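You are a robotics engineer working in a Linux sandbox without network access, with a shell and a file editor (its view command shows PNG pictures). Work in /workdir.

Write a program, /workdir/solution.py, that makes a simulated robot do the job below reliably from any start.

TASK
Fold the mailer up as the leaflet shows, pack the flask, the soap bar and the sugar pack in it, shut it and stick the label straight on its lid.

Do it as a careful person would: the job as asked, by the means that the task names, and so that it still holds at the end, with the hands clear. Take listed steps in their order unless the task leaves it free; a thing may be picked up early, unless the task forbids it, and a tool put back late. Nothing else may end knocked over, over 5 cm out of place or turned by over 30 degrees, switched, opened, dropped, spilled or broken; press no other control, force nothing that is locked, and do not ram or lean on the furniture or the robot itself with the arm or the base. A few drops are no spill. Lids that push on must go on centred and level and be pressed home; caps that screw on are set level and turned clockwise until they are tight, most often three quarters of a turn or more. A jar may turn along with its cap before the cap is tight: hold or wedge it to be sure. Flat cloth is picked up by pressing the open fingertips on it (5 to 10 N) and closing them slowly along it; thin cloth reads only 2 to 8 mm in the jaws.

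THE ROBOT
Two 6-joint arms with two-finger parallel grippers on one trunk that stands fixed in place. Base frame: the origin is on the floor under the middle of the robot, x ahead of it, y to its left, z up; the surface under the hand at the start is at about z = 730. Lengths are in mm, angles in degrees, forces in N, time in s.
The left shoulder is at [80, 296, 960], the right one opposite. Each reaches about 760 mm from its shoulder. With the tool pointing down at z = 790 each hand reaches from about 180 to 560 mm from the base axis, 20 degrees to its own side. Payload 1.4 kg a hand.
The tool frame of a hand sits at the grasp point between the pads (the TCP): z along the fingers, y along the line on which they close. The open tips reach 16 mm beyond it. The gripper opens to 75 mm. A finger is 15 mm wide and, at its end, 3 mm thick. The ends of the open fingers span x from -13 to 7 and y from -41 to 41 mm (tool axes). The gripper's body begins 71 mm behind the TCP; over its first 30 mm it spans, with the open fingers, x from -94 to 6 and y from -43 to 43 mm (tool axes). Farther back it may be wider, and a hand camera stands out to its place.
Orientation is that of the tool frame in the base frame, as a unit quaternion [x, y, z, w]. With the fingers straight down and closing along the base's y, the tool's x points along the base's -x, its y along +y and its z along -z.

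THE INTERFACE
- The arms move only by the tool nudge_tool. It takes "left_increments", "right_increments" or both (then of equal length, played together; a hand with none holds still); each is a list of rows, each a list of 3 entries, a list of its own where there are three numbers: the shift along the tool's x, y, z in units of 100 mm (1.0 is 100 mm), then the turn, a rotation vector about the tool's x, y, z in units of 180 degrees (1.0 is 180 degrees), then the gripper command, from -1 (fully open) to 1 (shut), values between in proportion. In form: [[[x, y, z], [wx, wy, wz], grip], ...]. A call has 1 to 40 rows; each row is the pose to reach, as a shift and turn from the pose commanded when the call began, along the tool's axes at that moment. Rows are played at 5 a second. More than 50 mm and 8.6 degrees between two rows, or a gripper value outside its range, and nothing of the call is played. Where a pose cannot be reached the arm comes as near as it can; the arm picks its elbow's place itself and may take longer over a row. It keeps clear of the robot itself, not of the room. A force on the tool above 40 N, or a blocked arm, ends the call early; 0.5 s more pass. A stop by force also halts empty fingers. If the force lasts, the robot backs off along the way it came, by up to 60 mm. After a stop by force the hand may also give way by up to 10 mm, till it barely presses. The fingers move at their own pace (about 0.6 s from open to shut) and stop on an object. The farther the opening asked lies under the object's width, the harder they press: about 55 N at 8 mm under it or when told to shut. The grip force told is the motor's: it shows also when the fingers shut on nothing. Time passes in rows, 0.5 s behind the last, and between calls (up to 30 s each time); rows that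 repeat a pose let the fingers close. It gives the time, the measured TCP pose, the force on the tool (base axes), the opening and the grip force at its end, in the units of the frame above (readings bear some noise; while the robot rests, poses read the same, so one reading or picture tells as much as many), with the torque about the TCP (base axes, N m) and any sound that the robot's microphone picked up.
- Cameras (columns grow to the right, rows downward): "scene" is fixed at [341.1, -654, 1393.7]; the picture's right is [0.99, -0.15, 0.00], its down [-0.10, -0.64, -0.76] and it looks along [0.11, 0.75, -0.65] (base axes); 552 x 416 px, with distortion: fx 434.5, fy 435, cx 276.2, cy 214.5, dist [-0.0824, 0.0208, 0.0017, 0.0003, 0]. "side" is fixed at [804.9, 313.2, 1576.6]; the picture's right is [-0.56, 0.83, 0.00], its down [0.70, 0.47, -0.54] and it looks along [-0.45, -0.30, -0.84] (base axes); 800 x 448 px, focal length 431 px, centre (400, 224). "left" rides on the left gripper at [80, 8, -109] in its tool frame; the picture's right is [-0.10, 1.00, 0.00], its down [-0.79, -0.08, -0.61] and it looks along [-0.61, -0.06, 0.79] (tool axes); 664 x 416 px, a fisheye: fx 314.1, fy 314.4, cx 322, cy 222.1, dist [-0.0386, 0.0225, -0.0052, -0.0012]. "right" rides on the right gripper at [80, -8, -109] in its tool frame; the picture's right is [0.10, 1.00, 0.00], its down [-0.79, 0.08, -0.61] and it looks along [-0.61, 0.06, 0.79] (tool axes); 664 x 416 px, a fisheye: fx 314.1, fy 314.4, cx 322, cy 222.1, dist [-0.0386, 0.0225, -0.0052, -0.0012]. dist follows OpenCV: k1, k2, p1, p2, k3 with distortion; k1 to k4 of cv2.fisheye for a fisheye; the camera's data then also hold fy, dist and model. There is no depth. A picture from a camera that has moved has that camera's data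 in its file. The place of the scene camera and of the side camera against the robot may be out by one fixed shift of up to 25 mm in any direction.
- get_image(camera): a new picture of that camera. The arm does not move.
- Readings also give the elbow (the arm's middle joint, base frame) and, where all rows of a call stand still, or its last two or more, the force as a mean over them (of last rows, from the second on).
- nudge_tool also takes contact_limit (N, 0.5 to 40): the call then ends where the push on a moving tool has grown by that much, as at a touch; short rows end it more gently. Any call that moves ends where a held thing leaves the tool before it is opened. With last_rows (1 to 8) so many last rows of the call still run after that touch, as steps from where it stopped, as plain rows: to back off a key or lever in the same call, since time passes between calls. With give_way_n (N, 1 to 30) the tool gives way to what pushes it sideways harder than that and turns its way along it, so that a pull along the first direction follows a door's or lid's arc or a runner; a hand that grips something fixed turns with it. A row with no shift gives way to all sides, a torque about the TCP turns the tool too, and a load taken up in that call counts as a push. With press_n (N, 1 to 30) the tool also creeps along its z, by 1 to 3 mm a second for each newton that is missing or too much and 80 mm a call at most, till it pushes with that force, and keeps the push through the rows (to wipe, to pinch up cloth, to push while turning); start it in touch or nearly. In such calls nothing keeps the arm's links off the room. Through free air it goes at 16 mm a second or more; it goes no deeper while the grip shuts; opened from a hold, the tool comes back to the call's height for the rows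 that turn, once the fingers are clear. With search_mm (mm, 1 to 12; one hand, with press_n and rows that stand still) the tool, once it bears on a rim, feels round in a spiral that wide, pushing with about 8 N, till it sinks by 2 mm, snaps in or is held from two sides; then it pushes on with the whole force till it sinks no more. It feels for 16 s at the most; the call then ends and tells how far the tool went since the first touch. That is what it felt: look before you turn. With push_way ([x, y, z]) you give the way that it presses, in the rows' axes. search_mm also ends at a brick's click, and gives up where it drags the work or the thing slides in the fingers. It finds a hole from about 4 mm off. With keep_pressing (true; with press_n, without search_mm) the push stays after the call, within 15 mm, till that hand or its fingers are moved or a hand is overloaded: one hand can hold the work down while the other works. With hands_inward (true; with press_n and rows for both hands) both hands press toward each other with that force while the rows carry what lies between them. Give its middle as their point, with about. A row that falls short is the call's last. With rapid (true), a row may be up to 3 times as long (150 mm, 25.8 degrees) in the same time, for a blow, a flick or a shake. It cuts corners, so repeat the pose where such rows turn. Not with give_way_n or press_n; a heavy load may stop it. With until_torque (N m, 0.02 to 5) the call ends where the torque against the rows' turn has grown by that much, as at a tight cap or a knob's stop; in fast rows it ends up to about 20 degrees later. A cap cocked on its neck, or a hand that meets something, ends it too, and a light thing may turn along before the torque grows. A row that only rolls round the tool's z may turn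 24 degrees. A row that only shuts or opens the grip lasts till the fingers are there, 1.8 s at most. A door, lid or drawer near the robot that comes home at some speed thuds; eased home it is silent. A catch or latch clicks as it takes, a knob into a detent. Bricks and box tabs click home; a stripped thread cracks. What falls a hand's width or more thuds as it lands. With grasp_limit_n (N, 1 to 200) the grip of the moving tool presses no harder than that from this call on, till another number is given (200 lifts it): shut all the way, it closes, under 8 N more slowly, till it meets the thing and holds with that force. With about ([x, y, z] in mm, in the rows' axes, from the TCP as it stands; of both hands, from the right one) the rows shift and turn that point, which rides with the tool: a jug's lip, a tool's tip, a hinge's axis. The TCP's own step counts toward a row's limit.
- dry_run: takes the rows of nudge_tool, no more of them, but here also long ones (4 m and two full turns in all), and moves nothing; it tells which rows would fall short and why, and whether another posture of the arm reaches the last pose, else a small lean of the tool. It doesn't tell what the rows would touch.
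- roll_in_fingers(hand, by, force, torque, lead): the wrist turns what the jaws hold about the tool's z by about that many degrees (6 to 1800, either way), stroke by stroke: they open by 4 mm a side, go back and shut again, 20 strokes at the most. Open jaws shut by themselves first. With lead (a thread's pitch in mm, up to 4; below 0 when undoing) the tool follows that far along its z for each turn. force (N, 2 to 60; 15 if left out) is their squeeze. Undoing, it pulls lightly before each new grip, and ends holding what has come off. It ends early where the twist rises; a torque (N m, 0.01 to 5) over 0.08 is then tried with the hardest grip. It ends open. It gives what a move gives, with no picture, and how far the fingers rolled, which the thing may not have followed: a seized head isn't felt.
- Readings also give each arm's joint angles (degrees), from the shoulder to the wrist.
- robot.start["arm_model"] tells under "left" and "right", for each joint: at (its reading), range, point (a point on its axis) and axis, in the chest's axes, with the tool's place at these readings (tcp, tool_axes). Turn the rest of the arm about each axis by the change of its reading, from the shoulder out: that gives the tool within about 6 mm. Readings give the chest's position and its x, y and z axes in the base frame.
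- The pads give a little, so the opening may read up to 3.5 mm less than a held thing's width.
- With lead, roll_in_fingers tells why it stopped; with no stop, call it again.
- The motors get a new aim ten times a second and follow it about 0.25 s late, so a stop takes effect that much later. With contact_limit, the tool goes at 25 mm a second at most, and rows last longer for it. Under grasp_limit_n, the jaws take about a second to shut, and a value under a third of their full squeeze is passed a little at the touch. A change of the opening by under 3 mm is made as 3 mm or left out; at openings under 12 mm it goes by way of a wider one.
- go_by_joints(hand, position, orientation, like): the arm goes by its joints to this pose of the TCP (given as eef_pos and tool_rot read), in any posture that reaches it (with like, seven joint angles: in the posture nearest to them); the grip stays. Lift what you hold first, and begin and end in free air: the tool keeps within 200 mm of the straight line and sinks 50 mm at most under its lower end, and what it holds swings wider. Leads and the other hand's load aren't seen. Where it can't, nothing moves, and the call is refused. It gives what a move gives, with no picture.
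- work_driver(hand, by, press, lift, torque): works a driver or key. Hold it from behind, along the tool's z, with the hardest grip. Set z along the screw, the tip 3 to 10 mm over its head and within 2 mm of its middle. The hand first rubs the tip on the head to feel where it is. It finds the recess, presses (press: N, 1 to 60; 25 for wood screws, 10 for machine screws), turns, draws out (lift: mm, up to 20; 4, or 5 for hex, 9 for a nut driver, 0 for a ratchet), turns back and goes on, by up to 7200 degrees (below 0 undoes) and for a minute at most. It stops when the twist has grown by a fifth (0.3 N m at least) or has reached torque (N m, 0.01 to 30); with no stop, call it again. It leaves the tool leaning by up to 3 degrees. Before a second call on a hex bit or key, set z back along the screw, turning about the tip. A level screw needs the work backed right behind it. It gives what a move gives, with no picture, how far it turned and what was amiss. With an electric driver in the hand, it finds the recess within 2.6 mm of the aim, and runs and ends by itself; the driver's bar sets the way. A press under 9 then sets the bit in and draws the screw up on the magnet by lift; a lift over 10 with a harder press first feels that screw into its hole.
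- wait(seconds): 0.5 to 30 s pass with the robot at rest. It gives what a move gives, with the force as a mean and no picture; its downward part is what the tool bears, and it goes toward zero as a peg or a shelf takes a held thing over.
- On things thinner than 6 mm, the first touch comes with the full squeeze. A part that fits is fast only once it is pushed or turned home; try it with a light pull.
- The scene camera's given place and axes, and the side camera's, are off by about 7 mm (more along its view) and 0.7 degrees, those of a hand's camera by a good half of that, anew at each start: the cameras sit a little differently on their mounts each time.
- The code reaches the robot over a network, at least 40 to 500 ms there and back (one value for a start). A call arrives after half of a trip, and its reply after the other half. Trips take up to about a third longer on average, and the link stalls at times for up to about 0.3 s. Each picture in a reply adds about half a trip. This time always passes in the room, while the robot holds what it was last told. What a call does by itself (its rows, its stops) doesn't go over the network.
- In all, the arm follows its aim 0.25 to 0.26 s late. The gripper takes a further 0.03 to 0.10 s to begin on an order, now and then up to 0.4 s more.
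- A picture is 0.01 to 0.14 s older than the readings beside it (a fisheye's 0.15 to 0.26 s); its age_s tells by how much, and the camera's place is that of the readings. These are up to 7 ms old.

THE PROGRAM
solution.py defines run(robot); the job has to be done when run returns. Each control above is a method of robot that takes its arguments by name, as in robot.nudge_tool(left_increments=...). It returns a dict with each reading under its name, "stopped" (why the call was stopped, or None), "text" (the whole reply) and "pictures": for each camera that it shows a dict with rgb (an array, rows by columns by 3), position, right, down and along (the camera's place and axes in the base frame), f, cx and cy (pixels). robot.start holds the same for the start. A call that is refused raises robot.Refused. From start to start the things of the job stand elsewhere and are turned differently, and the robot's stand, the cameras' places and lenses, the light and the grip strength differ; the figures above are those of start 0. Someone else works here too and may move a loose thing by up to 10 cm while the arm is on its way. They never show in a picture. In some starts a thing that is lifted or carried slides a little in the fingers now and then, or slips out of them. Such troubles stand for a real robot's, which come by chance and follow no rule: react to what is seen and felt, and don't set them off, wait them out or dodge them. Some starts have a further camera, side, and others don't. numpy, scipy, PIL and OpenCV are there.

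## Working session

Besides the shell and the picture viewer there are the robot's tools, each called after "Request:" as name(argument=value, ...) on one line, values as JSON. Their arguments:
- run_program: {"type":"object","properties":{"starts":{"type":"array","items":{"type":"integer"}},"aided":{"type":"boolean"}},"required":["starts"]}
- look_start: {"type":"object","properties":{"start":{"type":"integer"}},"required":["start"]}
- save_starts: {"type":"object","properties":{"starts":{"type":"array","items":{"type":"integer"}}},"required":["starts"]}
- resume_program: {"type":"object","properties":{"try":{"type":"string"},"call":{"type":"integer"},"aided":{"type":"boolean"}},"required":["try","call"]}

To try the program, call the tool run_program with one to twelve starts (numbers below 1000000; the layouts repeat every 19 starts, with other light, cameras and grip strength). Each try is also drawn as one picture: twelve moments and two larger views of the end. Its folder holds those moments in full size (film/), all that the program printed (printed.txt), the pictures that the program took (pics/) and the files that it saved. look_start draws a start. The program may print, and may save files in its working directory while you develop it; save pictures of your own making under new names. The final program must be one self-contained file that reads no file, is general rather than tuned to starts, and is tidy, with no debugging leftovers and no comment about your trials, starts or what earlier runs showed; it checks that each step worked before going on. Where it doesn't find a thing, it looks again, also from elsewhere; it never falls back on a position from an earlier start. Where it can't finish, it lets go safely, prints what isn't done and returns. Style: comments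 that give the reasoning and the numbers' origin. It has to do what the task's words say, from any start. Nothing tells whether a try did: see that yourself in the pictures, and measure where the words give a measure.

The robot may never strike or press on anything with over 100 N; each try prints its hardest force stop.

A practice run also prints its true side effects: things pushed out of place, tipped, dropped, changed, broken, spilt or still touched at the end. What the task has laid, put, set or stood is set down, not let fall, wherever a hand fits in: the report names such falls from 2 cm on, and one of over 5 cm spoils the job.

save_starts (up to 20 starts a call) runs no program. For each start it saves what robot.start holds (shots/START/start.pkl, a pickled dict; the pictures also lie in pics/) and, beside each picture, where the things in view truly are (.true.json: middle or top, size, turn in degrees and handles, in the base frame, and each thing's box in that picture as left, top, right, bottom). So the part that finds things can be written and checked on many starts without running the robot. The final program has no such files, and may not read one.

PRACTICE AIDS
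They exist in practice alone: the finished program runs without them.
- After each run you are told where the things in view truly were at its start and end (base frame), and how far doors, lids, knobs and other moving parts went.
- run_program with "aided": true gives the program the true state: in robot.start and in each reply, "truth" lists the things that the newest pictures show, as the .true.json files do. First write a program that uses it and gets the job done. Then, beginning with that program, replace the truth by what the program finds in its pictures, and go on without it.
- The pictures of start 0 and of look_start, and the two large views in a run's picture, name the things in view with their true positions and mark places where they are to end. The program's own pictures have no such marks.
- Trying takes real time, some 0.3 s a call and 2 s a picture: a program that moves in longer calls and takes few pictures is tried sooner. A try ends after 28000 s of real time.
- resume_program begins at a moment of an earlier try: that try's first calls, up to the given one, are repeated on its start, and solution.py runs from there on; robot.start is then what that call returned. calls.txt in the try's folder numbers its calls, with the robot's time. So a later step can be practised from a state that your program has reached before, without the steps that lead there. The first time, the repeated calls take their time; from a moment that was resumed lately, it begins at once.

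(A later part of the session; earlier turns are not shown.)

Request:
run_program(starts=[300,301,302,303,304,305,306,307,308,309,310,311], aided=false)

```text
start 300: the program ran to its end; ended at 2380 s after 898 calls; force stops 0; side effects: none; picture: runs/104_start300/film.png
truly, at the start (base frame, mm): mailer middle [275.0, 162.0, 731.0], turned -84.0 degrees; flask middle [353.0, 447.0, 740.0], turned 4.0 degrees; mailer inside top [279.0, 162.0, 733.0], turned -84.0 degrees; soap bar middle [491.0, 427.0, 740.0], turned 73.0 degrees; sugar pack middle [225.0, 452.0, 740.0], turned -96.0 degrees; label middle [243.0, -300.0, 805.0], turned -65.0 degrees; mailer left back ear middle [350.0, 297.0, 731.0], turned to 0.0 degrees (shut 90.0, open 0.0); mailer left inner wall middle [252.0, 365.0, 731.0], turned to 0.0 degrees (shut 90.0, open 0.0); mailer left wall top middle [256.0, 331.0, 731.0], turned to 0.0 degrees (shut 90.0, open 0.0); mailer right outer wall middle [290.0, 28.0, 731.0], turned to -0.0 degrees (shut 90.0, open 0.0); mailer right wall top middle [294.0, -7.0, 731.0], turned to 0.0 degrees (shut 90.0, open 0.0); mailer left outer wall middle [260.0, 296.0, 731.0], turned to -0.0 degrees (shut 90.0, open 0.0); mailer right inner wall middle [298.0, -41.0, 731.0], turned to 0.0 degrees (shut 90.0, open 0.0); mailer right front ear middle [200.0, 27.0, 731.0], turned to -0.0 degrees (shut 90.0, open 0.0); mailer left lid wing middle [441.0, 297.0, 731.0], turned to 0.0 degrees (shut 90.0, open 0.0); mailer right back ear middle [378.0, 47.0, 731.0], turned to 0.0 degrees (shut 90.0, open 0.0)
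truly, at the end (base frame, mm): mailer middle [385.0, 38.0, 731.0], turned -77.0 degrees; flask middle [389.0, 36.0, 743.0], turned 11.0 degrees; mailer inside top [388.0, 39.0, 733.0], turned -77.0 degrees; soap bar middle [408.0, -8.0, 743.0], turned 14.0 degrees; sugar pack middle [388.0, 83.0, 743.0], turned -169.0 degrees; label middle [388.0, 21.0, 794.0], turned -76.0 degrees; label feeder middle [297.0, -274.0, 767.0], turned -65.0 degrees; mailer left wall top middle [362.0, 136.0, 795.0], turned to 82.1 degrees (shut 90.0, open 0.0); mailer left outer wall middle [361.0, 139.0, 763.0], turned to 89.6 degrees (shut 90.0, open 0.0); mailer left inner wall middle [363.0, 132.0, 764.0], turned to 97.2 degrees (shut 90.0, open 0.0); mailer left front ear middle [330.0, 129.0, 762.0], turned to 89.5 degrees (shut 90.0, open 0.0); mailer left back ear middle [393.0, 143.0, 761.0], turned to 89.5 degrees (shut 90.0, open 0.0); mailer left lid wing middle [365.0, 125.0, 769.0], turned to 97.8 degrees (shut 90.0, open 0.0); mailer right wall top middle [407.0, -59.0, 795.0], turned to 80.8 degrees (shut 90.0, open 0.0); mailer right front ear middle [375.0, -66.0, 762.0], turned to 89.7 degrees (shut 90.0, open 0.0); mailer right outer wall middle [408.0, -62.0, 763.0], turned to 89.6 degrees (shut 90.0, open 0.0)
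truly, parts that move: mailer left back ear turns from 90 (shut) to 0 (open) degrees: 0 at the start, 0 to 172 on the way, 89.5 at the end; mailer left inner wall turns from 90 (shut) to 0 (open) degrees: 0 at the start, -14 to 123.4 on the way, 97.2 at the end; mailer left wall top turns from 90 (shut) to 0 (open) degrees: 0 at the start, -2.8 to 106.1 on the way, 82.1 at the end; mailer right outer wall turns from 90 (shut) to 0 (open) degrees: -0 at the start, -0.1 to 90 on the way, 89.6 at the end; mailer right wall top turns from 90 (shut) to 0 (open) degrees: 0 at the start, -2.6 to 108.6 on the way, 80.8 at the end; mailer left outer wall turns from 90 (shut) to 0 (open) degrees: -0 at the start, -0 to 90.4 on the way, 89.6 at the end; mailer right inner wall turns from 90 (shut) to 0 (open) degrees: 0 at the start, -9.9 to 141.7 on the way, 98.4 at the end; mailer right front ear turns from 90 (shut) to 0 (open) degrees: -0 at the start, -12.6 to 172 on the way, 89.7 at the end
Done.

start 301: the program ran to its end; ended at 2315 s after 838 calls; force stops 0; side effects: none; picture: runs/104_start301/film.png
truly, at the start (base frame, mm): mailer middle [297.0, -54.0, 731.0], turned -94.0 degrees; flask middle [224.0, 393.0, 740.0], turned -83.0 degrees; mailer inside top [301.0, -55.0, 733.0], turned -94.0 degrees; soap bar middle [386.0, 279.0, 740.0], turned -96.0 degrees; sugar pack middle [275.0, 270.0, 740.0], turned 72.0 degrees; label middle [326.0, -383.0, 805.0], turned -118.0 degrees; mailer front wall middle [207.0, -49.0, 731.0], turned to 0.0 degrees (shut 90.0, open 0.0); mailer back wall middle [387.0, -60.0, 731.0], turned to -0.0 degrees (shut 90.0, open 0.0); mailer right outer wall middle [288.0, -189.0, 731.0], turned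 to -0.0 degrees (shut 90.0, open 0.0); mailer right front ear middle [200.0, -175.0, 731.0], turned to -0.0 degrees (shut 90.0, open 0.0); mailer left outer wall middle [305.0, 80.0, 731.0], turned to -0.0 degrees (shut 90.0, open 0.0); mailer left front ear middle [216.0, 77.0, 731.0], turned to -0.0 degrees (shut 90.0, open 0.0); mailer right wall top middle [286.0, -224.0, 731.0], turned to 0.0 degrees (shut 90.0, open 0.0); mailer right back ear middle [378.0, -186.0, 731.0], turned to 0.0 degrees (shut 90.0, open 0.0); mailer left back ear middle [394.0, 66.0, 731.0], turned to 0.0 degrees (shut 90.0, open 0.0); mailer left wall top middle [308.0, 115.0, 731.0], turned to 0.0 degrees (shut 90.0, open 0.0)
truly, at the end (base frame, mm): mailer middle [402.0, 11.0, 731.0], turned -90.0 degrees; mailer inside top [406.0, 11.0, 733.0], turned -90.0 degrees; sugar pack middle [419.0, 58.0, 743.0], turned -3.0 degrees; label middle [405.0, -4.0, 794.0], turned -91.0 degrees; label feeder middle [379.0, -411.0, 767.0], turned -118.0 degrees; mailer left wall top middle [402.0, 112.0, 795.0], turned to 82.3 degrees (shut 90.0, open 0.0); mailer left front ear middle [369.0, 111.0, 762.0], turned to 89.5 degrees (shut 90.0, open 0.0); mailer right wall top middle [403.0, -89.0, 795.0], turned to 84.1 degrees (shut 90.0, open 0.0); mailer left outer wall middle [402.0, 115.0, 763.0], turned to 89.6 degrees (shut 90.0, open 0.0); mailer left inner wall middle [402.0, 108.0, 764.0], turned to 97.0 degrees (shut 90.0, open 0.0); mailer left lid wing middle [403.0, 101.0, 769.0], turned to 97.0 degrees (shut 90.0, open 0.0); mailer right front ear middle [370.0, -89.0, 762.0], turned to 89.5 degrees (shut 90.0, open 0.0); mailer left back ear middle [434.0, 112.0, 761.0], turned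 to 89.5 degrees (shut 90.0, open 0.0); mailer right outer wall middle [403.0, -92.0, 763.0], turned to 89.6 degrees (shut 90.0, open 0.0); mailer right inner wall middle [403.0, -85.0, 764.0], turned to 95.2 degrees (shut 90.0, open 0.0); mailer right lid wing middle [404.0, -78.0, 769.0], turned to 96.8 degrees (shut 90.0, open 0.0)
truly, parts that move: mailer front wall turns from 90 (shut) to 0 (open) degrees: 0 at the start, 0 to 143.2 on the way, 89.4 at the end; mailer back wall turns from 90 (shut) to 0 (open) degrees: -0 at the start, -0.1 to 91.2 on the way, 90.9 at the end; mailer right outer wall turns from 90 (shut) to 0 (open) degrees: -0 at the start, -0.1 to 90.4 on the way, 89.6 at the end; mailer right front ear turns from 90 (shut) to 0 (open) degrees: -0 at the start, -14.5 to 172 on the way, 89.5 at the end; mailer left outer wall turns from 90 (shut) to 0 (open) degrees: -0 at the start, -0.1 to 90.4 on the way, 89.6 at the end; mailer left front ear turns from 90 (shut) to 0 (open) degrees: -0 at the start, -14.5 to 172 on the way, 89.5 at the end; mailer right wall top turns from 90 (shut) to 0 (open) degrees: 0 at the start, -2.5 to 104.7 on the way, 84.1 at the end; mailer right back ear turns from 90 (shut) to 0 (open) degrees: 0 at the start, 0 to 171.8 on the way, 89.5 at the end
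Done.

start 302: the program ran to its end; ended at 1968 s after 807 calls; force stops 0; side effects: none; picture: runs/104_start302/film.png
truly, at the start (base frame, mm): mailer middle [272.0, 58.0, 731.0], turned -86.0 degrees; flask middle [428.0, 362.0, 740.0], turned -63.0 degrees; mailer inside top [276.0, 58.0, 733.0], turned -86.0 degrees; soap bar middle [545.0, 387.0, 740.0], turned -166.0 degrees; sugar pack middle [405.0, 496.0, 740.0], turned 137.0 degrees; label middle [462.0, -276.0, 805.0], turned -110.0 degrees; mailer right outer wall middle [282.0, -77.0, 731.0], turned to -0.0 degrees (shut 90.0, open 0.0); mailer right front ear middle [192.0, -75.0, 731.0], turned to -0.0 degrees (shut 90.0, open 0.0); mailer right wall top middle [284.0, -111.0, 731.0], turned to 0.0 degrees (shut 90.0, open 0.0); mailer front wall middle [182.0, 51.0, 731.0], turned to -0.0 degrees (shut 90.0, open 0.0); mailer right back ear middle [370.0, -61.0, 731.0], turned to 0.0 degrees (shut 90.0, open 0.0); mailer back wall middle [362.0, 65.0, 731.0], turned to -0.0 degrees (shut 90.0, open 0.0); mailer right inner wall middle [287.0, -146.0, 731.0], turned to 0.0 degrees (shut 90.0, open 0.0); mailer right lid wing middle [460.0, -44.0, 731.0], turned to 0.0 degrees (shut 90.0, open 0.0); mailer lid middle [451.0, 71.0, 731.0], turned to -0.0 degrees (shut 90.0, open 0.0); mailer left outer wall middle [262.0, 193.0, 731.0], turned to -0.0 degrees (shut 90.0, open 0.0)
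truly, at the end (base frame, mm): mailer middle [364.0, 17.0, 731.0], turned -92.0 degrees; flask middle [374.0, 14.0, 743.0], turned -3.0 degrees; mailer inside top [368.0, 17.0, 733.0], turned -92.0 degrees; soap bar middle [376.0, -32.0, 743.0], turned 178.0 degrees; sugar pack middle [378.0, 60.0, 743.0], turned 177.0 degrees; label middle [365.0, 4.0, 794.0], turned -92.0 degrees; label feeder middle [518.0, -297.0, 767.0], turned -110.0 degrees; mailer left wall top middle [368.0, 117.0, 795.0], turned to 83.5 degrees (shut 90.0, open 0.0); mailer left front ear middle [335.0, 118.0, 762.0], turned to 89.5 degrees (shut 90.0, open 0.0); mailer left outer wall middle [368.0, 120.0, 763.0], turned to 89.6 degrees (shut 90.0, open 0.0); mailer left inner wall middle [368.0, 113.0, 764.0], turned to 95.8 degrees (shut 90.0, open 0.0); mailer right wall top middle [360.0, -83.0, 795.0], turned to 81.9 degrees (shut 90.0, open 0.0); mailer left lid wing middle [369.0, 106.0, 769.0], turned to 97.8 degrees (shut 90.0, open 0.0); mailer left back ear middle [400.0, 116.0, 761.0], turned to 89.5 degrees (shut 90.0, open 0.0); mailer right outer wall middle [360.0, -86.0, 763.0], turned to 89.6 degrees (shut 90.0, open 0.0); mailer right front ear middle [327.0, -82.0, 762.0], turned to 89.5 degrees (shut 90.0, open 0.0)
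truly, parts that move: mailer right outer wall turns from 90 (shut) to 0 (open) degrees: -0 at the start, -0.1 to 89.9 on the way, 89.6 at the end; mailer right front ear turns from 90 (shut) to 0 (open) degrees: -0 at the start, -11.4 to 172 on the way, 89.5 at the end; mailer right wall top turns from 90 (shut) to 0 (open) degrees: 0 at the start, -2.9 to 104.6 on the way, 81.9 at the end; mailer front wall turns from 90 (shut) to 0 (open) degrees: -0 at the start, -0 to 141.7 on the way, 89.4 at the end; mailer right back ear turns from 90 (shut) to 0 (open) degrees: 0 at the start, 0 to 172 on the way, 89.5 at the end; mailer back wall turns from 90 (shut) to 0 (open) degrees: -0 at the start, -0.1 to 91.2 on the way, 90.8 at the end; mailer right inner wall turns from 90 (shut) to 0 (open) degrees: 0 at the start, -16.6 to 118.9 on the way, 97.4 at the end; mailer right lid wing turns from 90 (shut) to 0 (open) degrees: 0 at the start, 0 to 162.6 on the way, 97.3 at the end
Trouble with packing the flask: the left hand was stopped in row 8 (left hand): the held thing left the tool
Done.

start 303: the program ran to its end; ended at 3458 s after 1423 calls; force stops 0; side effects: none; picture: runs/104_start303/film.png
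truly, at the start (base frame, mm): mailer middle [319.0, 78.0, 731.0], turned -95.0 degrees; flask middle [308.0, 396.0, 740.0], turned -51.0 degrees; mailer inside top [323.0, 77.0, 733.0], turned -95.0 degrees; soap bar middle [447.0, 454.0, 740.0], turned -7.0 degrees; sugar pack middle [563.0, 371.0, 740.0], turned 5.0 degrees; label middle [403.0, -198.0, 805.0], turned -64.0 degrees; mailer right front ear middle [219.0, -40.0, 731.0], turned to -0.0 degrees (shut 90.0, open 0.0); mailer right outer wall middle [307.0, -57.0, 731.0], turned to -0.0 degrees (shut 90.0, open 0.0); mailer left inner wall middle [336.0, 281.0, 731.0], turned to 0.0 degrees (shut 90.0, open 0.0); mailer left wall top middle [334.0, 247.0, 731.0], turned to 0.0 degrees (shut 90.0, open 0.0); mailer left front ear middle [241.0, 211.0, 731.0], turned to -0.0 degrees (shut 90.0, open 0.0); mailer right wall top middle [304.0, -91.0, 731.0], turned to 0.0 degrees (shut 90.0, open 0.0); mailer front wall middle [229.0, 86.0, 731.0], turned to 0.0 degrees (shut 90.0, open 0.0); mailer left outer wall middle [331.0, 212.0, 731.0], turned to -0.0 degrees (shut 90.0, open 0.0); mailer right inner wall middle [301.0, -126.0, 731.0], turned to 0.0 degrees (shut 90.0, open 0.0); mailer right back ear middle [397.0, -56.0, 731.0], turned to 0.0 degrees (shut 90.0, open 0.0)
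truly, at the end (base frame, mm): mailer middle [340.0, 59.0, 731.0], turned -94.0 degrees; flask middle [349.0, 59.0, 743.0], turned -3.0 degrees; mailer inside top [344.0, 58.0, 733.0], turned -94.0 degrees; soap bar middle [350.0, 14.0, 743.0], turned -3.0 degrees; sugar pack middle [348.0, 108.0, 743.0], turned -5.0 degrees; label middle [344.0, 45.0, 794.0], turned -95.0 degrees; mailer left wall top middle [348.0, 159.0, 795.0], turned to 81.9 degrees (shut 90.0, open 0.0); mailer left front ear middle [315.0, 161.0, 762.0], turned to 89.5 degrees (shut 90.0, open 0.0); mailer left outer wall middle [348.0, 162.0, 763.0], turned to 89.6 degrees (shut 90.0, open 0.0); mailer left inner wall middle [347.0, 155.0, 764.0], turned to 97.3 degrees (shut 90.0, open 0.0); mailer left lid wing middle [348.0, 148.0, 769.0], turned to 96.3 degrees (shut 90.0, open 0.0); mailer left back ear middle [380.0, 156.0, 761.0], turned to 89.5 degrees (shut 90.0, open 0.0); label feeder middle [456.0, -171.0, 767.0], turned -64.0 degrees; mailer lid middle [340.0, 59.0, 792.0], turned to 91.4 degrees (shut 90.0, open 0.0); red hose coupling middle [50.0, -499.0, 737.0], turned 90.0 degrees; mailer front wall middle [281.0, 63.0, 763.0], turned to 89.4 degrees (shut 90.0, open 0.0)
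truly, parts that move: mailer right front ear turns from 90 (shut) to 0 (open) degrees: -0 at the start, -11.7 to 172 on the way, 89.5 at the end; mailer right outer wall turns from 90 (shut) to 0 (open) degrees: -0 at the start, -0.1 to 90.4 on the way, 89.6 at the end; mailer left inner wall turns from 90 (shut) to 0 (open) degrees: 0 at the start, 0 to 122.6 on the way, 97.3 at the end; mailer left wall top turns from 90 (shut) to 0 (open) degrees: 0 at the start, -2.9 to 101.2 on the way, 81.9 at the end; mailer left front ear turns from 90 (shut) to 0 (open) degrees: -0 at the start, -11.7 to 171.6 on the way, 89.5 at the end; mailer right wall top turns from 90 (shut) to 0 (open) degrees: 0 at the start, -3 to 97.6 on the way, 80.9 at the end; mailer front wall turns from 90 (shut) to 0 (open) degrees: 0 at the start, 0 to 141.8 on the way, 89.4 at the end; mailer left outer wall turns from 90 (shut) to 0 (open) degrees: -0 at the start, -0.2 to 90.4 on the way, 89.6 at the end
Trouble with packing the flask: the left hand would meet the robot itself
Trouble with packing the flask: the left hand would meet the robot itself
Trouble with packing the flask: the left hand would meet the robot itself
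Done.

start 304: the program ran to its end; ended at 2115 s after 908 calls; force stops 0; side effects: none; picture: runs/104_start304/film.png
truly, at the start (base frame, mm): mailer middle [371.0, 35.0, 731.0], turned -127.0 degrees; flask middle [413.0, 320.0, 740.0], turned -149.0 degrees; mailer inside top [374.0, 33.0, 733.0], turned -127.0 degrees; soap bar middle [638.0, 232.0, 740.0], turned -177.0 degrees; sugar pack middle [545.0, 276.0, 740.0], turned 113.0 degrees; label middle [491.0, -295.0, 805.0], turned -98.0 degrees; mailer right outer wall middle [290.0, -72.0, 731.0], turned to -0.0 degrees (shut 90.0, open 0.0); mailer right wall top middle [268.0, -100.0, 731.0], turned to 0.0 degrees (shut 90.0, open 0.0); mailer right front ear middle [224.0, -12.0, 731.0], turned to -0.0 degrees (shut 90.0, open 0.0); mailer left front ear middle [376.0, 190.0, 731.0], turned to -0.0 degrees (shut 90.0, open 0.0); mailer right inner wall middle [248.0, -128.0, 731.0], turned to 0.0 degrees (shut 90.0, open 0.0); mailer right back ear middle [366.0, -119.0, 731.0], turned to 0.0 degrees (shut 90.0, open 0.0); mailer front wall middle [299.0, 90.0, 731.0], turned to 0.0 degrees (shut 90.0, open 0.0); mailer left outer wall middle [453.0, 143.0, 731.0], turned to -0.0 degrees (shut 90.0, open 0.0); mailer left wall top middle [474.0, 171.0, 731.0], turned to 0.0 degrees (shut 90.0, open 0.0); mailer back wall middle [443.0, -20.0, 731.0], turned to -0.0 degrees (shut 90.0, open 0.0)
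truly, at the end (base frame, mm): mailer middle [388.0, 67.0, 731.0], turned -76.0 degrees; flask middle [394.0, 67.0, 743.0], turned -166.0 degrees; mailer inside top [392.0, 68.0, 733.0], turned -76.0 degrees; soap bar middle [411.0, 25.0, 743.0], turned -166.0 degrees; sugar pack middle [390.0, 117.0, 743.0], turned -168.0 degrees; label middle [398.0, 53.0, 794.0], turned -77.0 degrees; mailer left wall top middle [364.0, 165.0, 795.0], turned to 81.6 degrees (shut 90.0, open 0.0); mailer left outer wall middle [363.0, 168.0, 763.0], turned to 89.6 degrees (shut 90.0, open 0.0); mailer left inner wall middle [365.0, 161.0, 764.0], turned to 97.7 degrees (shut 90.0, open 0.0); mailer left back ear middle [395.0, 172.0, 761.0], turned to 89.5 degrees (shut 90.0, open 0.0); mailer left front ear middle [332.0, 157.0, 762.0], turned to 89.5 degrees (shut 90.0, open 0.0); mailer left lid wing middle [367.0, 155.0, 769.0], turned to 95.0 degrees (shut 90.0, open 0.0); label feeder middle [550.0, -303.0, 767.0], turned -98.0 degrees; mailer lid middle [389.0, 67.0, 792.0], turned to 91.3 degrees (shut 90.0, open 0.0); mailer back wall middle [445.0, 81.0, 763.0], turned to 91.0 degrees (shut 90.0, open 0.0); mailer front wall middle [331.0, 53.0, 763.0], turned to 89.4 degrees (shut 90.0, open 0.0)
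truly, parts that move: mailer right outer wall turns from 90 (shut) to 0 (open) degrees: -0 at the start, -0 to 90.2 on the way, 89.6 at the end; mailer right wall top turns from 90 (shut) to 0 (open) degrees: 0 at the start, -2.9 to 100.9 on the way, 80.6 at the end; mailer right front ear turns from 90 (shut) to 0 (open) degrees: -0 at the start, -10.1 to 172 on the way, 89.5 at the end; mailer left front ear turns from 90 (shut) to 0 (open) degrees: -0 at the start, -10.1 to 172 on the way, 89.5 at the end; mailer right inner wall turns from 90 (shut) to 0 (open) degrees: 0 at the start, 0 to 120.4 on the way, 98.6 at the end; mailer right back ear turns from 90 (shut) to 0 (open) degrees: 0 at the start, 0 to 172 on the way, 89.5 at the end; mailer front wall turns from 90 (shut) to 0 (open) degrees: 0 at the start, 0 to 141.1 on the way, 89.4 at the end; mailer left outer wall turns from 90 (shut) to 0 (open) degrees: -0 at the start, -0 to 90.4 on the way, 89.6 at the end
Done.

start 305: the program ran to its end; ended at 2290 s after 813 calls; force stops 0; side effects: none; picture: runs/104_start305/film.png
truly, at the start (base frame, mm): mailer middle [359.0, 7.0, 731.0], turned -103.0 degrees; flask middle [289.0, 307.0, 740.0], turned -63.0 degrees; mailer inside top [363.0, 6.0, 733.0], turned -103.0 degrees; soap bar middle [563.0, 183.0, 740.0], turned 19.0 degrees; sugar pack middle [430.0, 386.0, 740.0], turned -178.0 degrees; label middle [481.0, -375.0, 805.0], turned -118.0 degrees; mailer left inner wall middle [406.0, 205.0, 731.0], turned to 0.0 degrees (shut 90.0, open 0.0); mailer left wall top middle [398.0, 172.0, 731.0], turned to 0.0 degrees (shut 90.0, open 0.0); label feeder middle [534.0, -403.0, 767.0], turned -118.0 degrees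; mailer left front ear middle [301.0, 150.0, 731.0], turned to -0.0 degrees (shut 90.0, open 0.0); mailer left outer wall middle [390.0, 138.0, 731.0], turned to -0.0 degrees (shut 90.0, open 0.0); mailer left back ear middle [475.0, 109.0, 731.0], turned to 0.0 degrees (shut 90.0, open 0.0); mailer right inner wall middle [312.0, -192.0, 731.0], turned to 0.0 degrees (shut 90.0, open 0.0); mailer front wall middle [271.0, 27.0, 731.0], turned to 0.0 degrees (shut 90.0, open 0.0); mailer left lid wing middle [561.0, 77.0, 731.0], turned to 0.0 degrees (shut 90.0, open 0.0); mailer right wall top middle [320.0, -159.0, 731.0], turned to 0.0 degrees (shut 90.0, open 0.0)
truly, at the end (base frame, mm): mailer middle [379.0, -3.0, 731.0], turned -88.0 degrees; flask middle [388.0, -5.0, 743.0], turned 1.0 degrees; mailer inside top [383.0, -3.0, 733.0], turned -88.0 degrees; soap bar middle [391.0, -51.0, 743.0], turned 2.0 degrees; sugar pack middle [387.0, 41.0, 743.0], turned -179.0 degrees; label middle [379.0, -20.0, 794.0], turned -89.0 degrees; label feeder middle [534.0, -403.0, 767.0], turned -118.0 degrees; mailer right wall top middle [382.0, -103.0, 795.0], turned to 84.7 degrees (shut 90.0, open 0.0); mailer left wall top middle [376.0, 97.0, 795.0], turned to 81.4 degrees (shut 90.0, open 0.0); mailer right front ear middle [349.0, -104.0, 762.0], turned to 89.5 degrees (shut 90.0, open 0.0); mailer right outer wall middle [383.0, -106.0, 763.0], turned to 89.6 degrees (shut 90.0, open 0.0); mailer right inner wall middle [382.0, -99.0, 764.0], turned to 94.6 degrees (shut 90.0, open 0.0); mailer left outer wall middle [376.0, 100.0, 763.0], turned to 89.6 degrees (shut 90.0, open 0.0); mailer left front ear middle [343.0, 96.0, 762.0], turned to 89.5 degrees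 (shut 90.0, open 0.0); mailer right lid wing middle [383.0, -92.0, 769.0], turned to 97.5 degrees (shut 90.0, open 0.0); mailer left inner wall middle [377.0, 93.0, 765.0], turned to 97.9 degrees (shut 90.0, open 0.0)
truly, parts that move: mailer left inner wall turns from 90 (shut) to 0 (open) degrees: 0 at the start, -1.8 to 120.2 on the way, 97.9 at the end; mailer left wall top turns from 90 (shut) to 0 (open) degrees: 0 at the start, -2.7 to 100.3 on the way, 81.4 at the end; mailer left front ear turns from 90 (shut) to 0 (open) degrees: -0 at the start, -11.4 to 172 on the way, 89.5 at the end; mailer left outer wall turns from 90 (shut) to 0 (open) degrees: -0 at the start, -0 to 90.4 on the way, 89.6 at the end; mailer left back ear turns from 90 (shut) to 0 (open) degrees: 0 at the start, 0 to 172 on the way, 89.5 at the end; mailer right inner wall turns from 90 (shut) to 0 (open) degrees: 0 at the start, -15.8 to 114.1 on the way, 94.6 at the end; mailer front wall turns from 90 (shut) to 0 (open) degrees: 0 at the start, 0 to 141.7 on the way, 89.4 at the end; mailer left lid wing turns from 90 (shut) to 0 (open) degrees: 0 at the start, -0.5 to 162.2 on the way, 96 at the end
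Done.

start 306: the program ran to its end; ended at 2139 s after 920 calls; force stops 0; side effects: none; picture: runs/104_start306/film.png
truly, at the start (base frame, mm): mailer middle [356.0, 137.0, 731.0], turned -130.0 degrees; flask middle [368.0, 407.0, 740.0], turned 121.0 degrees; mailer inside top [359.0, 135.0, 733.0], turned -130.0 degrees; soap bar middle [594.0, 221.0, 740.0], turned -85.0 degrees; sugar pack middle [521.0, 373.0, 740.0], turned 175.0 degrees; label middle [368.0, -313.0, 805.0], turned -117.0 degrees; mailer right inner wall middle [226.0, -20.0, 731.0], turned to 0.0 degrees (shut 90.0, open 0.0); mailer right wall top middle [247.0, 6.0, 731.0], turned to 0.0 degrees (shut 90.0, open 0.0); mailer right outer wall middle [270.0, 33.0, 731.0], turned to -0.0 degrees (shut 90.0, open 0.0); mailer right back ear middle [344.0, -17.0, 731.0], turned to 0.0 degrees (shut 90.0, open 0.0); mailer right front ear middle [207.0, 97.0, 731.0], turned to -0.0 degrees (shut 90.0, open 0.0); mailer right lid wing middle [421.0, -67.0, 731.0], turned to 0.0 degrees (shut 90.0, open 0.0); mailer back wall middle [426.0, 79.0, 731.0], turned to -0.0 degrees (shut 90.0, open 0.0); mailer front wall middle [287.0, 195.0, 731.0], turned to 0.0 degrees (shut 90.0, open 0.0); mailer lid middle [494.0, 22.0, 731.0], turned to -0.0 degrees (shut 90.0, open 0.0); mailer tuck flap middle [560.0, -32.0, 731.0], turned to -0.0 degrees (shut 90.0, open 0.0)
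truly, at the end (base frame, mm): mailer middle [381.0, 50.0, 731.0], turned -88.0 degrees; flask middle [383.0, 49.0, 743.0], turned -178.0 degrees; sugar pack middle [393.0, 98.0, 743.0], turned 179.0 degrees; label middle [384.0, 35.0, 794.0], turned -88.0 degrees; label feeder middle [422.0, -340.0, 767.0], turned -117.0 degrees; mailer left wall top middle [378.0, 150.0, 795.0], turned to 82.8 degrees (shut 90.0, open 0.0); mailer left front ear middle [345.0, 149.0, 762.0], turned to 89.5 degrees (shut 90.0, open 0.0); mailer left outer wall middle [378.0, 153.0, 763.0], turned to 89.6 degrees (shut 90.0, open 0.0); mailer left inner wall middle [378.0, 146.0, 764.0], turned to 96.5 degrees (shut 90.0, open 0.0); mailer left lid wing middle [379.0, 139.0, 769.0], turned to 98.0 degrees (shut 90.0, open 0.0); mailer lid middle [381.0, 50.0, 792.0], turned to 91.5 degrees (shut 90.0, open 0.0); mailer right wall top middle [384.0, -50.0, 795.0], turned to 80.4 degrees (shut 90.0, open 0.0); mailer front wall middle [321.0, 48.0, 763.0], turned to 89.4 degrees (shut 90.0, open 0.0); mailer tuck flap middle [325.0, 48.0, 762.0], turned to 88.1 degrees (shut 90.0, open 0.0); mailer right front ear middle [351.0, -51.0, 762.0], turned to 89.5 degrees (shut 90.0, open 0.0); mailer right outer wall middle [384.0, -54.0, 763.0], turned to 89.6 degrees (shut 90.0, open 0.0)
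truly, parts that move: mailer right inner wall turns from 90 (shut) to 0 (open) degrees: 0 at the start, -1.3 to 112.3 on the way, 98.9 at the end; mailer right wall top turns from 90 (shut) to 0 (open) degrees: 0 at the start, -2.9 to 103.4 on the way, 80.4 at the end; mailer right outer wall turns from 90 (shut) to 0 (open) degrees: -0 at the start, -0.1 to 90.2 on the way, 89.6 at the end; mailer right back ear turns from 90 (shut) to 0 (open) degrees: 0 at the start, 0 to 172 on the way, 89.5 at the end; mailer right front ear turns from 90 (shut) to 0 (open) degrees: -0 at the start, -10.4 to 172 on the way, 89.5 at the end; mailer right lid wing turns from 90 (shut) to 0 (open) degrees: 0 at the start, 0 to 160.6 on the way, 95.9 at the end; mailer back wall turns from 90 (shut) to 0 (open) degrees: -0 at the start, -0.1 to 91.2 on the way, 90.9 at the end; mailer front wall turns from 90 (shut) to 0 (open) degrees: 0 at the start, 0 to 141.2 on the way, 89.4 at the end
Done.

start 307: the program ran to its end; ended at 2384 s after 953 calls; force stops 0; side effects: none; picture: runs/104_start307/film.png
truly, at the start (base frame, mm): mailer middle [279.0, 22.0, 731.0], turned -87.0 degrees; flask middle [273.0, 367.0, 740.0], turned 125.0 degrees; mailer inside top [283.0, 22.0, 733.0], turned -87.0 degrees; soap bar middle [460.0, 218.0, 740.0], turned -92.0 degrees; sugar pack middle [591.0, 226.0, 740.0], turned -151.0 degrees; label middle [549.0, -324.0, 805.0], turned -121.0 degrees; mailer right outer wall middle [287.0, -113.0, 731.0], turned to 0.0 degrees (shut 90.0, open 0.0); mailer right front ear middle [198.0, -109.0, 731.0], turned to -0.0 degrees (shut 90.0, open 0.0); mailer right wall top middle [289.0, -148.0, 731.0], turned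 to -0.0 degrees (shut 90.0, open 0.0); mailer front wall middle [189.0, 17.0, 731.0], turned to -0.0 degrees (shut 90.0, open 0.0); mailer right back ear middle [376.0, -99.0, 731.0], turned to 0.0 degrees (shut 90.0, open 0.0); mailer back wall middle [370.0, 27.0, 731.0], turned to -0.0 degrees (shut 90.0, open 0.0); mailer left inner wall middle [267.0, 226.0, 732.0], turned to 0.0 degrees (shut 90.0, open 0.0); mailer right inner wall middle [291.0, -182.0, 732.0], turned to 0.0 degrees (shut 90.0, open 0.0); mailer left wall top middle [269.0, 192.0, 731.0], turned to -0.0 degrees (shut 90.0, open 0.0); mailer left back ear middle [361.0, 153.0, 731.0], turned to 0.0 degrees (shut 90.0, open 0.0)
truly, at the end (base frame, mm): mailer middle [412.0, -52.0, 731.0], turned -99.0 degrees; flask middle [419.0, -53.0, 743.0], turned 171.0 degrees; mailer inside top [416.0, -52.0, 733.0], turned -99.0 degrees; soap bar middle [423.0, -103.0, 743.0], turned -5.0 degrees; sugar pack middle [427.0, -8.0, 743.0], turned 171.0 degrees; label middle [409.0, -68.0, 794.0], turned -99.0 degrees; mailer right wall top middle [397.0, -151.0, 795.0], turned to 80.4 degrees (shut 90.0, open 0.0); mailer right front ear middle [364.0, -146.0, 762.0], turned to 89.5 degrees (shut 90.0, open 0.0); mailer right outer wall middle [396.0, -154.0, 763.0], turned to 89.6 degrees (shut 90.0, open 0.0); mailer right inner wall middle [398.0, -147.0, 765.0], turned to 98.8 degrees (shut 90.0, open 0.0); mailer right lid wing middle [399.0, -140.0, 769.0], turned to 97.2 degrees (shut 90.0, open 0.0); mailer right back ear middle [429.0, -155.0, 761.0], turned to 89.5 degrees (shut 90.0, open 0.0); label feeder middle [600.0, -355.0, 767.0], turned -121.0 degrees; mailer lid middle [412.0,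 -52.0, 792.0], turned to 91.4 degrees (shut 90.0, open 0.0); mailer left wall top middle [427.0, 47.0, 795.0], turned to 83.5 degrees (shut 90.0, open 0.0); mailer left front ear middle [394.0, 52.0, 762.0], turned to 89.5 degrees (shut 90.0, open 0.0)
truly, parts that move: mailer right outer wall turns from 90 (shut) to 0 (open) degrees: 0 at the start, 0 to 90 on the way, 89.6 at the end; mailer right front ear turns from 90 (shut) to 0 (open) degrees: -0 at the start, -11.4 to 172 on the way, 89.5 at the end; mailer right wall top turns from 90 (shut) to 0 (open) degrees: -0 at the start, -2.9 to 97.3 on the way, 80.4 at the end; mailer front wall turns from 90 (shut) to 0 (open) degrees: -0 at the start, -0 to 141.7 on the way, 89.4 at the end; mailer right back ear turns from 90 (shut) to 0 (open) degrees: 0 at the start, 0 to 172 on the way, 89.5 at the end; mailer back wall turns from 90 (shut) to 0 (open) degrees: -0 at the start, -0.2 to 91.2 on the way, 90.9 at the end; mailer left inner wall turns from 90 (shut) to 0 (open) degrees: 0 at the start, 0 to 113.8 on the way, 95.8 at the end; mailer right inner wall turns from 90 (shut) to 0 (open) degrees: 0 at the start, 0 to 113.7 on the way, 98.8 at the end
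Trouble with packing the sugar pack: the sugar pack is no longer where it was
Done.

start 308: the program ran to its end; ended at 2098 s after 911 calls; force stops 0; side effects: none; picture: runs/104_start308/film.png
truly, at the start (base frame, mm): mailer middle [370.0, -72.0, 731.0], turned -112.0 degrees; flask middle [427.0, 319.0, 740.0], turned -148.0 degrees; mailer inside top [373.0, -74.0, 733.0], turned -112.0 degrees; soap bar middle [370.0, 218.0, 740.0], turned -178.0 degrees; sugar pack middle [587.0, 138.0, 740.0], turned 60.0 degrees; label middle [586.0, -353.0, 805.0], turned -101.0 degrees; mailer right outer wall middle [320.0, -198.0, 731.0], turned to -0.0 degrees (shut 90.0, open 0.0); mailer right front ear middle [240.0, -156.0, 731.0], turned to -0.0 degrees (shut 90.0, open 0.0); mailer front wall middle [286.0, -39.0, 731.0], turned to 0.0 degrees (shut 90.0, open 0.0); mailer left front ear middle [333.0, 78.0, 731.0], turned to -0.0 degrees (shut 90.0, open 0.0); mailer right wall top middle [307.0, -230.0, 731.0], turned to 0.0 degrees (shut 90.0, open 0.0); mailer left inner wall middle [445.0, 118.0, 731.0], turned to 0.0 degrees (shut 90.0, open 0.0); mailer left wall top middle [432.0, 86.0, 731.0], turned to 0.0 degrees (shut 90.0, open 0.0); mailer right back ear middle [406.0, -222.0, 731.0], turned to 0.0 degrees (shut 90.0, open 0.0); mailer right inner wall middle [294.0, -262.0, 731.0], turned to 0.0 degrees (shut 90.0, open 0.0); mailer back wall middle [454.0, -106.0, 731.0], turned to -0.0 degrees (shut 90.0, open 0.0)
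truly, at the end (base frame, mm): mailer middle [409.0, -61.0, 731.0], turned -95.0 degrees; flask middle [413.0, -63.0, 743.0], turned 174.0 degrees; mailer inside top [413.0, -62.0, 733.0], turned -95.0 degrees; soap bar middle [420.0, -111.0, 743.0], turned 176.0 degrees; sugar pack middle [428.0, -18.0, 743.0], turned 174.0 degrees; label middle [408.0, -79.0, 794.0], turned -97.0 degrees; mailer right wall top middle [400.0, -161.0, 795.0], turned to 80.3 degrees (shut 90.0, open 0.0); mailer right front ear middle [367.0, -158.0, 762.0], turned to 89.5 degrees (shut 90.0, open 0.0); mailer right outer wall middle [400.0, -164.0, 763.0], turned to 89.6 degrees (shut 90.0, open 0.0); mailer right inner wall middle [400.0, -157.0, 765.0], turned to 99.0 degrees (shut 90.0, open 0.0); mailer right lid wing middle [402.0, -150.0, 769.0], turned to 97.0 degrees (shut 90.0, open 0.0); mailer right back ear middle [432.0, -164.0, 761.0], turned to 89.5 degrees (shut 90.0, open 0.0); mailer lid middle [410.0, -61.0, 792.0], turned to 91.4 degrees (shut 90.0, open 0.0); mailer front wall middle [350.0, -56.0, 763.0], turned to 89.4 degrees (shut 90.0, open 0.0); mailer tuck flap middle [353.0, -56.0, 762.0], turned to 88.1 degrees (shut 90.0, open 0.0); label feeder middle [645.0, -365.0, 767.0], turned -101.0 degrees
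truly, parts that move: mailer right outer wall turns from 90 (shut) to 0 (open) degrees: -0 at the start, -0 to 90.4 on the way, 89.6 at the end; mailer right front ear turns from 90 (shut) to 0 (open) degrees: -0 at the start, -11.3 to 172 on the way, 89.5 at the end; mailer front wall turns from 90 (shut) to 0 (open) degrees: 0 at the start, 0 to 141.7 on the way, 89.4 at the end; mailer left front ear turns from 90 (shut) to 0 (open) degrees: -0 at the start, -11.3 to 172 on the way, 89.5 at the end; mailer right wall top turns from 90 (shut) to 0 (open) degrees: 0 at the start, -2.9 to 100.4 on the way, 80.3 at the end; mailer left inner wall turns from 90 (shut) to 0 (open) degrees: 0 at the start, 0 to 121 on the way, 96.9 at the end; mailer left wall top turns from 90 (shut) to 0 (open) degrees: 0 at the start, -3 to 98.7 on the way, 82.4 at the end; mailer right back ear turns from 90 (shut) to 0 (open) degrees: 0 at the start, 0 to 172 on the way, 89.5 at the end
Trouble with packing the sugar pack: the sugar pack is no longer where it was
Trouble with packing the sugar pack: the left hand was stopped in row 8 (left hand): the held thing left the tool
Done.

start 309: the program ran to its end; ended at 2386 s after 923 calls; force stops 0; side effects: none; picture: runs/104_start309/film.png
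truly, at the start (base frame, mm): mailer middle [300.0, -69.0, 731.0], turned -109.0 degrees; flask middle [366.0, 363.0, 740.0], turned 14.0 degrees; mailer inside top [304.0, -70.0, 733.0], turned -109.0 degrees; soap bar middle [527.0, 206.0, 740.0], turned -82.0 degrees; sugar pack middle [340.0, 210.0, 740.0], turned 99.0 degrees; label middle [388.0, -403.0, 805.0], turned -102.0 degrees; mailer left wall top middle [356.0, 92.0, 731.0], turned to 0.0 degrees (shut 90.0, open 0.0); mailer left inner wall middle [367.0, 124.0, 731.0], turned to 0.0 degrees (shut 90.0, open 0.0); mailer left front ear middle [257.0, 80.0, 731.0], turned to -0.0 degrees (shut 90.0, open 0.0); mailer left outer wall middle [344.0, 59.0, 731.0], turned to -0.0 degrees (shut 90.0, open 0.0); mailer right outer wall middle [256.0, -196.0, 731.0], turned to -0.0 degrees (shut 90.0, open 0.0); mailer back wall middle [385.0, -99.0, 731.0], turned to -0.0 degrees (shut 90.0, open 0.0); mailer right back ear middle [343.0, -217.0, 731.0], turned to 0.0 degrees (shut 90.0, open 0.0); mailer right wall top middle [244.0, -229.0, 731.0], turned to 0.0 degrees (shut 90.0, open 0.0); mailer left back ear middle [425.0, 21.0, 731.0], turned to 0.0 degrees (shut 90.0, open 0.0); mailer front wall middle [215.0, -39.0, 731.0], turned to 0.0 degrees (shut 90.0, open 0.0)
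truly, at the end (base frame, mm): mailer middle [370.0, -6.0, 731.0], turned -93.0 degrees; flask middle [379.0, -7.0, 743.0], turned -3.0 degrees; mailer inside top [374.0, -6.0, 733.0], turned -93.0 degrees; soap bar middle [385.0, -57.0, 743.0], turned -2.0 degrees; sugar pack middle [389.0, 42.0, 743.0], turned 174.0 degrees; label middle [375.0, -19.0, 794.0], turned -93.0 degrees; label feeder middle [447.0, -415.0, 767.0], turned -102.0 degrees; mailer right wall top middle [365.0, -106.0, 795.0], turned to 83.0 degrees (shut 90.0, open 0.0); mailer right outer wall middle [365.0, -109.0, 763.0], turned to 89.6 degrees (shut 90.0, open 0.0); mailer right front ear middle [332.0, -104.0, 762.0], turned to 89.5 degrees (shut 90.0, open 0.0); mailer left wall top middle [375.0, 95.0, 795.0], turned to 80.6 degrees (shut 90.0, open 0.0); mailer right inner wall middle [365.0, -102.0, 764.0], turned to 96.3 degrees (shut 90.0, open 0.0); mailer right lid wing middle [367.0, -95.0, 769.0], turned to 97.2 degrees (shut 90.0, open 0.0); mailer right back ear middle [397.0, -107.0, 761.0], turned to 89.5 degrees (shut 90.0, open 0.0); mailer left front ear middle [342.0, 96.0, 762.0], turned to 89.5 degrees (shut 90.0, open 0.0); mailer left outer wall middle [376.0, 98.0, 763.0], turned to 89.6 degrees (shut 90.0, open 0.0)
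truly, parts that move: mailer left wall top turns from 90 (shut) to 0 (open) degrees: 0 at the start, -2.9 to 101.6 on the way, 80.6 at the end; mailer left inner wall turns from 90 (shut) to 0 (open) degrees: 0 at the start, 0 to 120.5 on the way, 98.7 at the end; mailer left front ear turns from 90 (shut) to 0 (open) degrees: -0 at the start, -11.6 to 172 on the way, 89.5 at the end; mailer left outer wall turns from 90 (shut) to 0 (open) degrees: -0 at the start, -0 to 90.5 on the way, 89.6 at the end; mailer right outer wall turns from 90 (shut) to 0 (open) degrees: -0 at the start, -0.1 to 89.8 on the way, 89.6 at the end; mailer back wall turns from 90 (shut) to 0 (open) degrees: -0 at the start, -0.2 to 91.2 on the way, 90.9 at the end; mailer right back ear turns from 90 (shut) to 0 (open) degrees: 0 at the start, 0 to 168.3 on the way, 89.5 at the end; mailer right wall top turns from 90 (shut) to 0 (open) degrees: 0 at the start, -3 to 113.8 on the way, 83 at the end
Done.

start 310: the program ran to its end; ended at 2201 s after 905 calls; force stops 0; side effects: none; picture: runs/104_start310/film.png
truly, at the start (base frame, mm): mailer middle [334.0, -68.0, 731.0], turned -99.0 degrees; flask middle [465.0, 206.0, 740.0], turned -18.0 degrees; mailer inside top [338.0, -68.0, 733.0], turned -99.0 degrees; soap bar middle [653.0, 300.0, 740.0], turned 170.0 degrees; sugar pack middle [236.0, 383.0, 740.0], turned 83.0 degrees; label middle [301.0, -401.0, 805.0], turned -102.0 degrees; mailer front wall middle [245.0, -54.0, 731.0], turned to 0.0 degrees (shut 90.0, open 0.0); mailer back wall middle [423.0, -82.0, 731.0], turned to -0.0 degrees (shut 90.0, open 0.0); mailer right outer wall middle [313.0, -201.0, 731.0], turned to -0.0 degrees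 (shut 90.0, open 0.0); mailer right front ear middle [226.0, -179.0, 731.0], turned to -0.0 degrees (shut 90.0, open 0.0); mailer right back ear middle [402.0, -206.0, 731.0], turned to 0.0 degrees (shut 90.0, open 0.0); mailer right wall top middle [308.0, -236.0, 731.0], turned to 0.0 degrees (shut 90.0, open 0.0); mailer left outer wall middle [355.0, 66.0, 731.0], turned to -0.0 degrees (shut 90.0, open 0.0); mailer left inner wall middle [365.0, 134.0, 731.0], turned to 0.0 degrees (shut 90.0, open 0.0); mailer left front ear middle [265.0, 71.0, 731.0], turned to -0.0 degrees (shut 90.0, open 0.0); mailer left back ear middle [441.0, 43.0, 731.0], turned to 0.0 degrees (shut 90.0, open 0.0)
truly, at the end (base frame, mm): mailer middle [390.0, -14.0, 731.0], turned -90.0 degrees; flask middle [393.0, -15.0, 743.0], turned 0.0 degrees; mailer inside top [394.0, -14.0, 733.0], turned -90.0 degrees; soap bar middle [402.0, -63.0, 743.0], turned -177.0 degrees; sugar pack middle [405.0, 33.0, 743.0], turned -3.0 degrees; label middle [392.0, -30.0, 794.0], turned -91.0 degrees; label feeder middle [360.0, -413.0, 767.0], turned -102.0 degrees; mailer right wall top middle [389.0, -114.0, 795.0], turned to 80.8 degrees (shut 90.0, open 0.0); mailer right outer wall middle [389.0, -117.0, 763.0], turned to 89.6 degrees (shut 90.0, open 0.0); mailer left wall top middle [390.0, 86.0, 795.0], turned to 81.3 degrees (shut 90.0, open 0.0); mailer right inner wall middle [389.0, -110.0, 765.0], turned to 98.5 degrees (shut 90.0, open 0.0); mailer right lid wing middle [390.0, -104.0, 769.0], turned to 95.4 degrees (shut 90.0, open 0.0); mailer right back ear middle [421.0, -114.0, 761.0], turned to 89.5 degrees (shut 90.0, open 0.0); mailer left front ear middle [357.0,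 86.0, 762.0], turned to 89.5 degrees (shut 90.0, open 0.0); mailer left outer wall middle [390.0, 90.0, 763.0], turned to 89.6 degrees (shut 90.0, open 0.0); mailer left inner wall middle [390.0, 83.0, 765.0], turned to 98.0 degrees (shut 90.0, open 0.0)
truly, parts that move: mailer front wall turns from 90 (shut) to 0 (open) degrees: 0 at the start, 0 to 141.7 on the way, 89.4 at the end; mailer back wall turns from 90 (shut) to 0 (open) degrees: -0 at the start, -0.1 to 91.2 on the way, 91 at the end; mailer right outer wall turns from 90 (shut) to 0 (open) degrees: -0 at the start, -0 to 90 on the way, 89.6 at the end; mailer right front ear turns from 90 (shut) to 0 (open) degrees: -0 at the start, -11.4 to 171.9 on the way, 89.5 at the end; mailer right back ear turns from 90 (shut) to 0 (open) degrees: 0 at the start, 0 to 172 on the way, 89.5 at the end; mailer right wall top turns from 90 (shut) to 0 (open) degrees: 0 at the start, -2.8 to 98.7 on the way, 80.8 at the end; mailer left outer wall turns from 90 (shut) to 0 (open) degrees: -0 at the start, -0 to 90.4 on the way, 89.6 at the end; mailer left inner wall turns from 90 (shut) to 0 (open) degrees: 0 at the start, 0 to 121.3 on the way, 98 at the end
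Done.

start 311: the program ran to its end; ended at 1982 s after 809 calls; force stops 0; side effects: none; picture: runs/104_start311/film.png
truly, at the start (base frame, mm): mailer middle [311.0, -53.0, 731.0], turned -98.0 degrees; flask middle [297.0, 385.0, 740.0], turned 133.0 degrees; mailer inside top [315.0, -53.0, 733.0], turned -98.0 degrees; soap bar middle [556.0, 238.0, 740.0], turned 155.0 degrees; sugar pack middle [401.0, 263.0, 740.0], turned 10.0 degrees; label middle [304.0, -356.0, 805.0], turned -110.0 degrees; mailer right outer wall middle [292.0, -187.0, 731.0], turned to -0.0 degrees (shut 90.0, open 0.0); mailer back wall middle [401.0, -66.0, 731.0], turned to -0.0 degrees (shut 90.0, open 0.0); mailer right back ear middle [382.0, -190.0, 731.0], turned to 0.0 degrees (shut 90.0, open 0.0); mailer front wall middle [222.0, -40.0, 731.0], turned to 0.0 degrees (shut 90.0, open 0.0); mailer right wall top middle [287.0, -221.0, 731.0], turned to 0.0 degrees (shut 90.0, open 0.0); mailer right front ear middle [205.0, -165.0, 731.0], turned to -0.0 degrees (shut 90.0, open 0.0); mailer right inner wall middle [282.0, -255.0, 731.0], turned to 0.0 degrees (shut 90.0, open 0.0); mailer lid middle [489.0, -78.0, 731.0], turned to -0.0 degrees (shut 90.0, open 0.0); mailer right lid wing middle [473.0, -192.0, 731.0], turned to 0.0 degrees (shut 90.0, open 0.0); mailer left outer wall middle [330.0, 81.0, 731.0], turned to -0.0 degrees (shut 90.0, open 0.0)
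truly, at the end (base frame, mm): mailer middle [379.0, 35.0, 731.0], turned -88.0 degrees; flask middle [388.0, 33.0, 743.0], turned -178.0 degrees; mailer inside top [383.0, 35.0, 733.0], turned -88.0 degrees; soap bar middle [396.0, -13.0, 743.0], turned -177.0 degrees; sugar pack middle [396.0, 79.0, 743.0], turned 2.0 degrees; label middle [372.0, 22.0, 794.0], turned -90.0 degrees; label feeder middle [360.0, -377.0, 767.0], turned -110.0 degrees; mailer left wall top middle [375.0, 135.0, 795.0], turned to 81.6 degrees (shut 90.0, open 0.0); mailer left front ear middle [342.0, 134.0, 762.0], turned to 89.5 degrees (shut 90.0, open 0.0); mailer left outer wall middle [375.0, 138.0, 763.0], turned to 89.6 degrees (shut 90.0, open 0.0); mailer left inner wall middle [375.0, 131.0, 765.0], turned to 97.7 degrees (shut 90.0, open 0.0); mailer left lid wing middle [377.0, 123.0, 769.0], turned to 98.1 degrees (shut 90.0, open 0.0); mailer left back ear middle [408.0, 136.0, 761.0], turned to 89.5 degrees (shut 90.0, open 0.0); mailer right wall top middle [382.0, -65.0, 795.0], turned to 83.1 degrees (shut 90.0, open 0.0); mailer right front ear middle [349.0, -66.0, 762.0], turned to 89.5 degrees (shut 90.0, open 0.0); mailer right outer wall middle [382.0, -69.0, 763.0], turned to 89.6 degrees (shut 90.0, open 0.0)
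truly, parts that move: mailer right outer wall turns from 90 (shut) to 0 (open) degrees: -0 at the start, -0.3 to 90.4 on the way, 89.6 at the end; mailer back wall turns from 90 (shut) to 0 (open) degrees: -0 at the start, -0 to 91.2 on the way, 91 at the end; mailer right back ear turns from 90 (shut) to 0 (open) degrees: 0 at the start, 0 to 171.5 on the way, 89.5 at the end; mailer front wall turns from 90 (shut) to 0 (open) degrees: 0 at the start, 0 to 140.8 on the way, 89.4 at the end; mailer right wall top turns from 90 (shut) to 0 (open) degrees: 0 at the start, -2.7 to 103.7 on the way, 83.1 at the end; mailer right front ear turns from 90 (shut) to 0 (open) degrees: -0 at the start, -9.5 to 170.2 on the way, 89.5 at the end; mailer right inner wall turns from 90 (shut) to 0 (open) degrees: 0 at the start, -1.3 to 115.8 on the way, 96.2 at the end; mailer lid turns from 90 (shut) to 0 (open) degrees: -0 at the start, -2.5 to 91.5 on the way, 91.3 at the end
Done.
```

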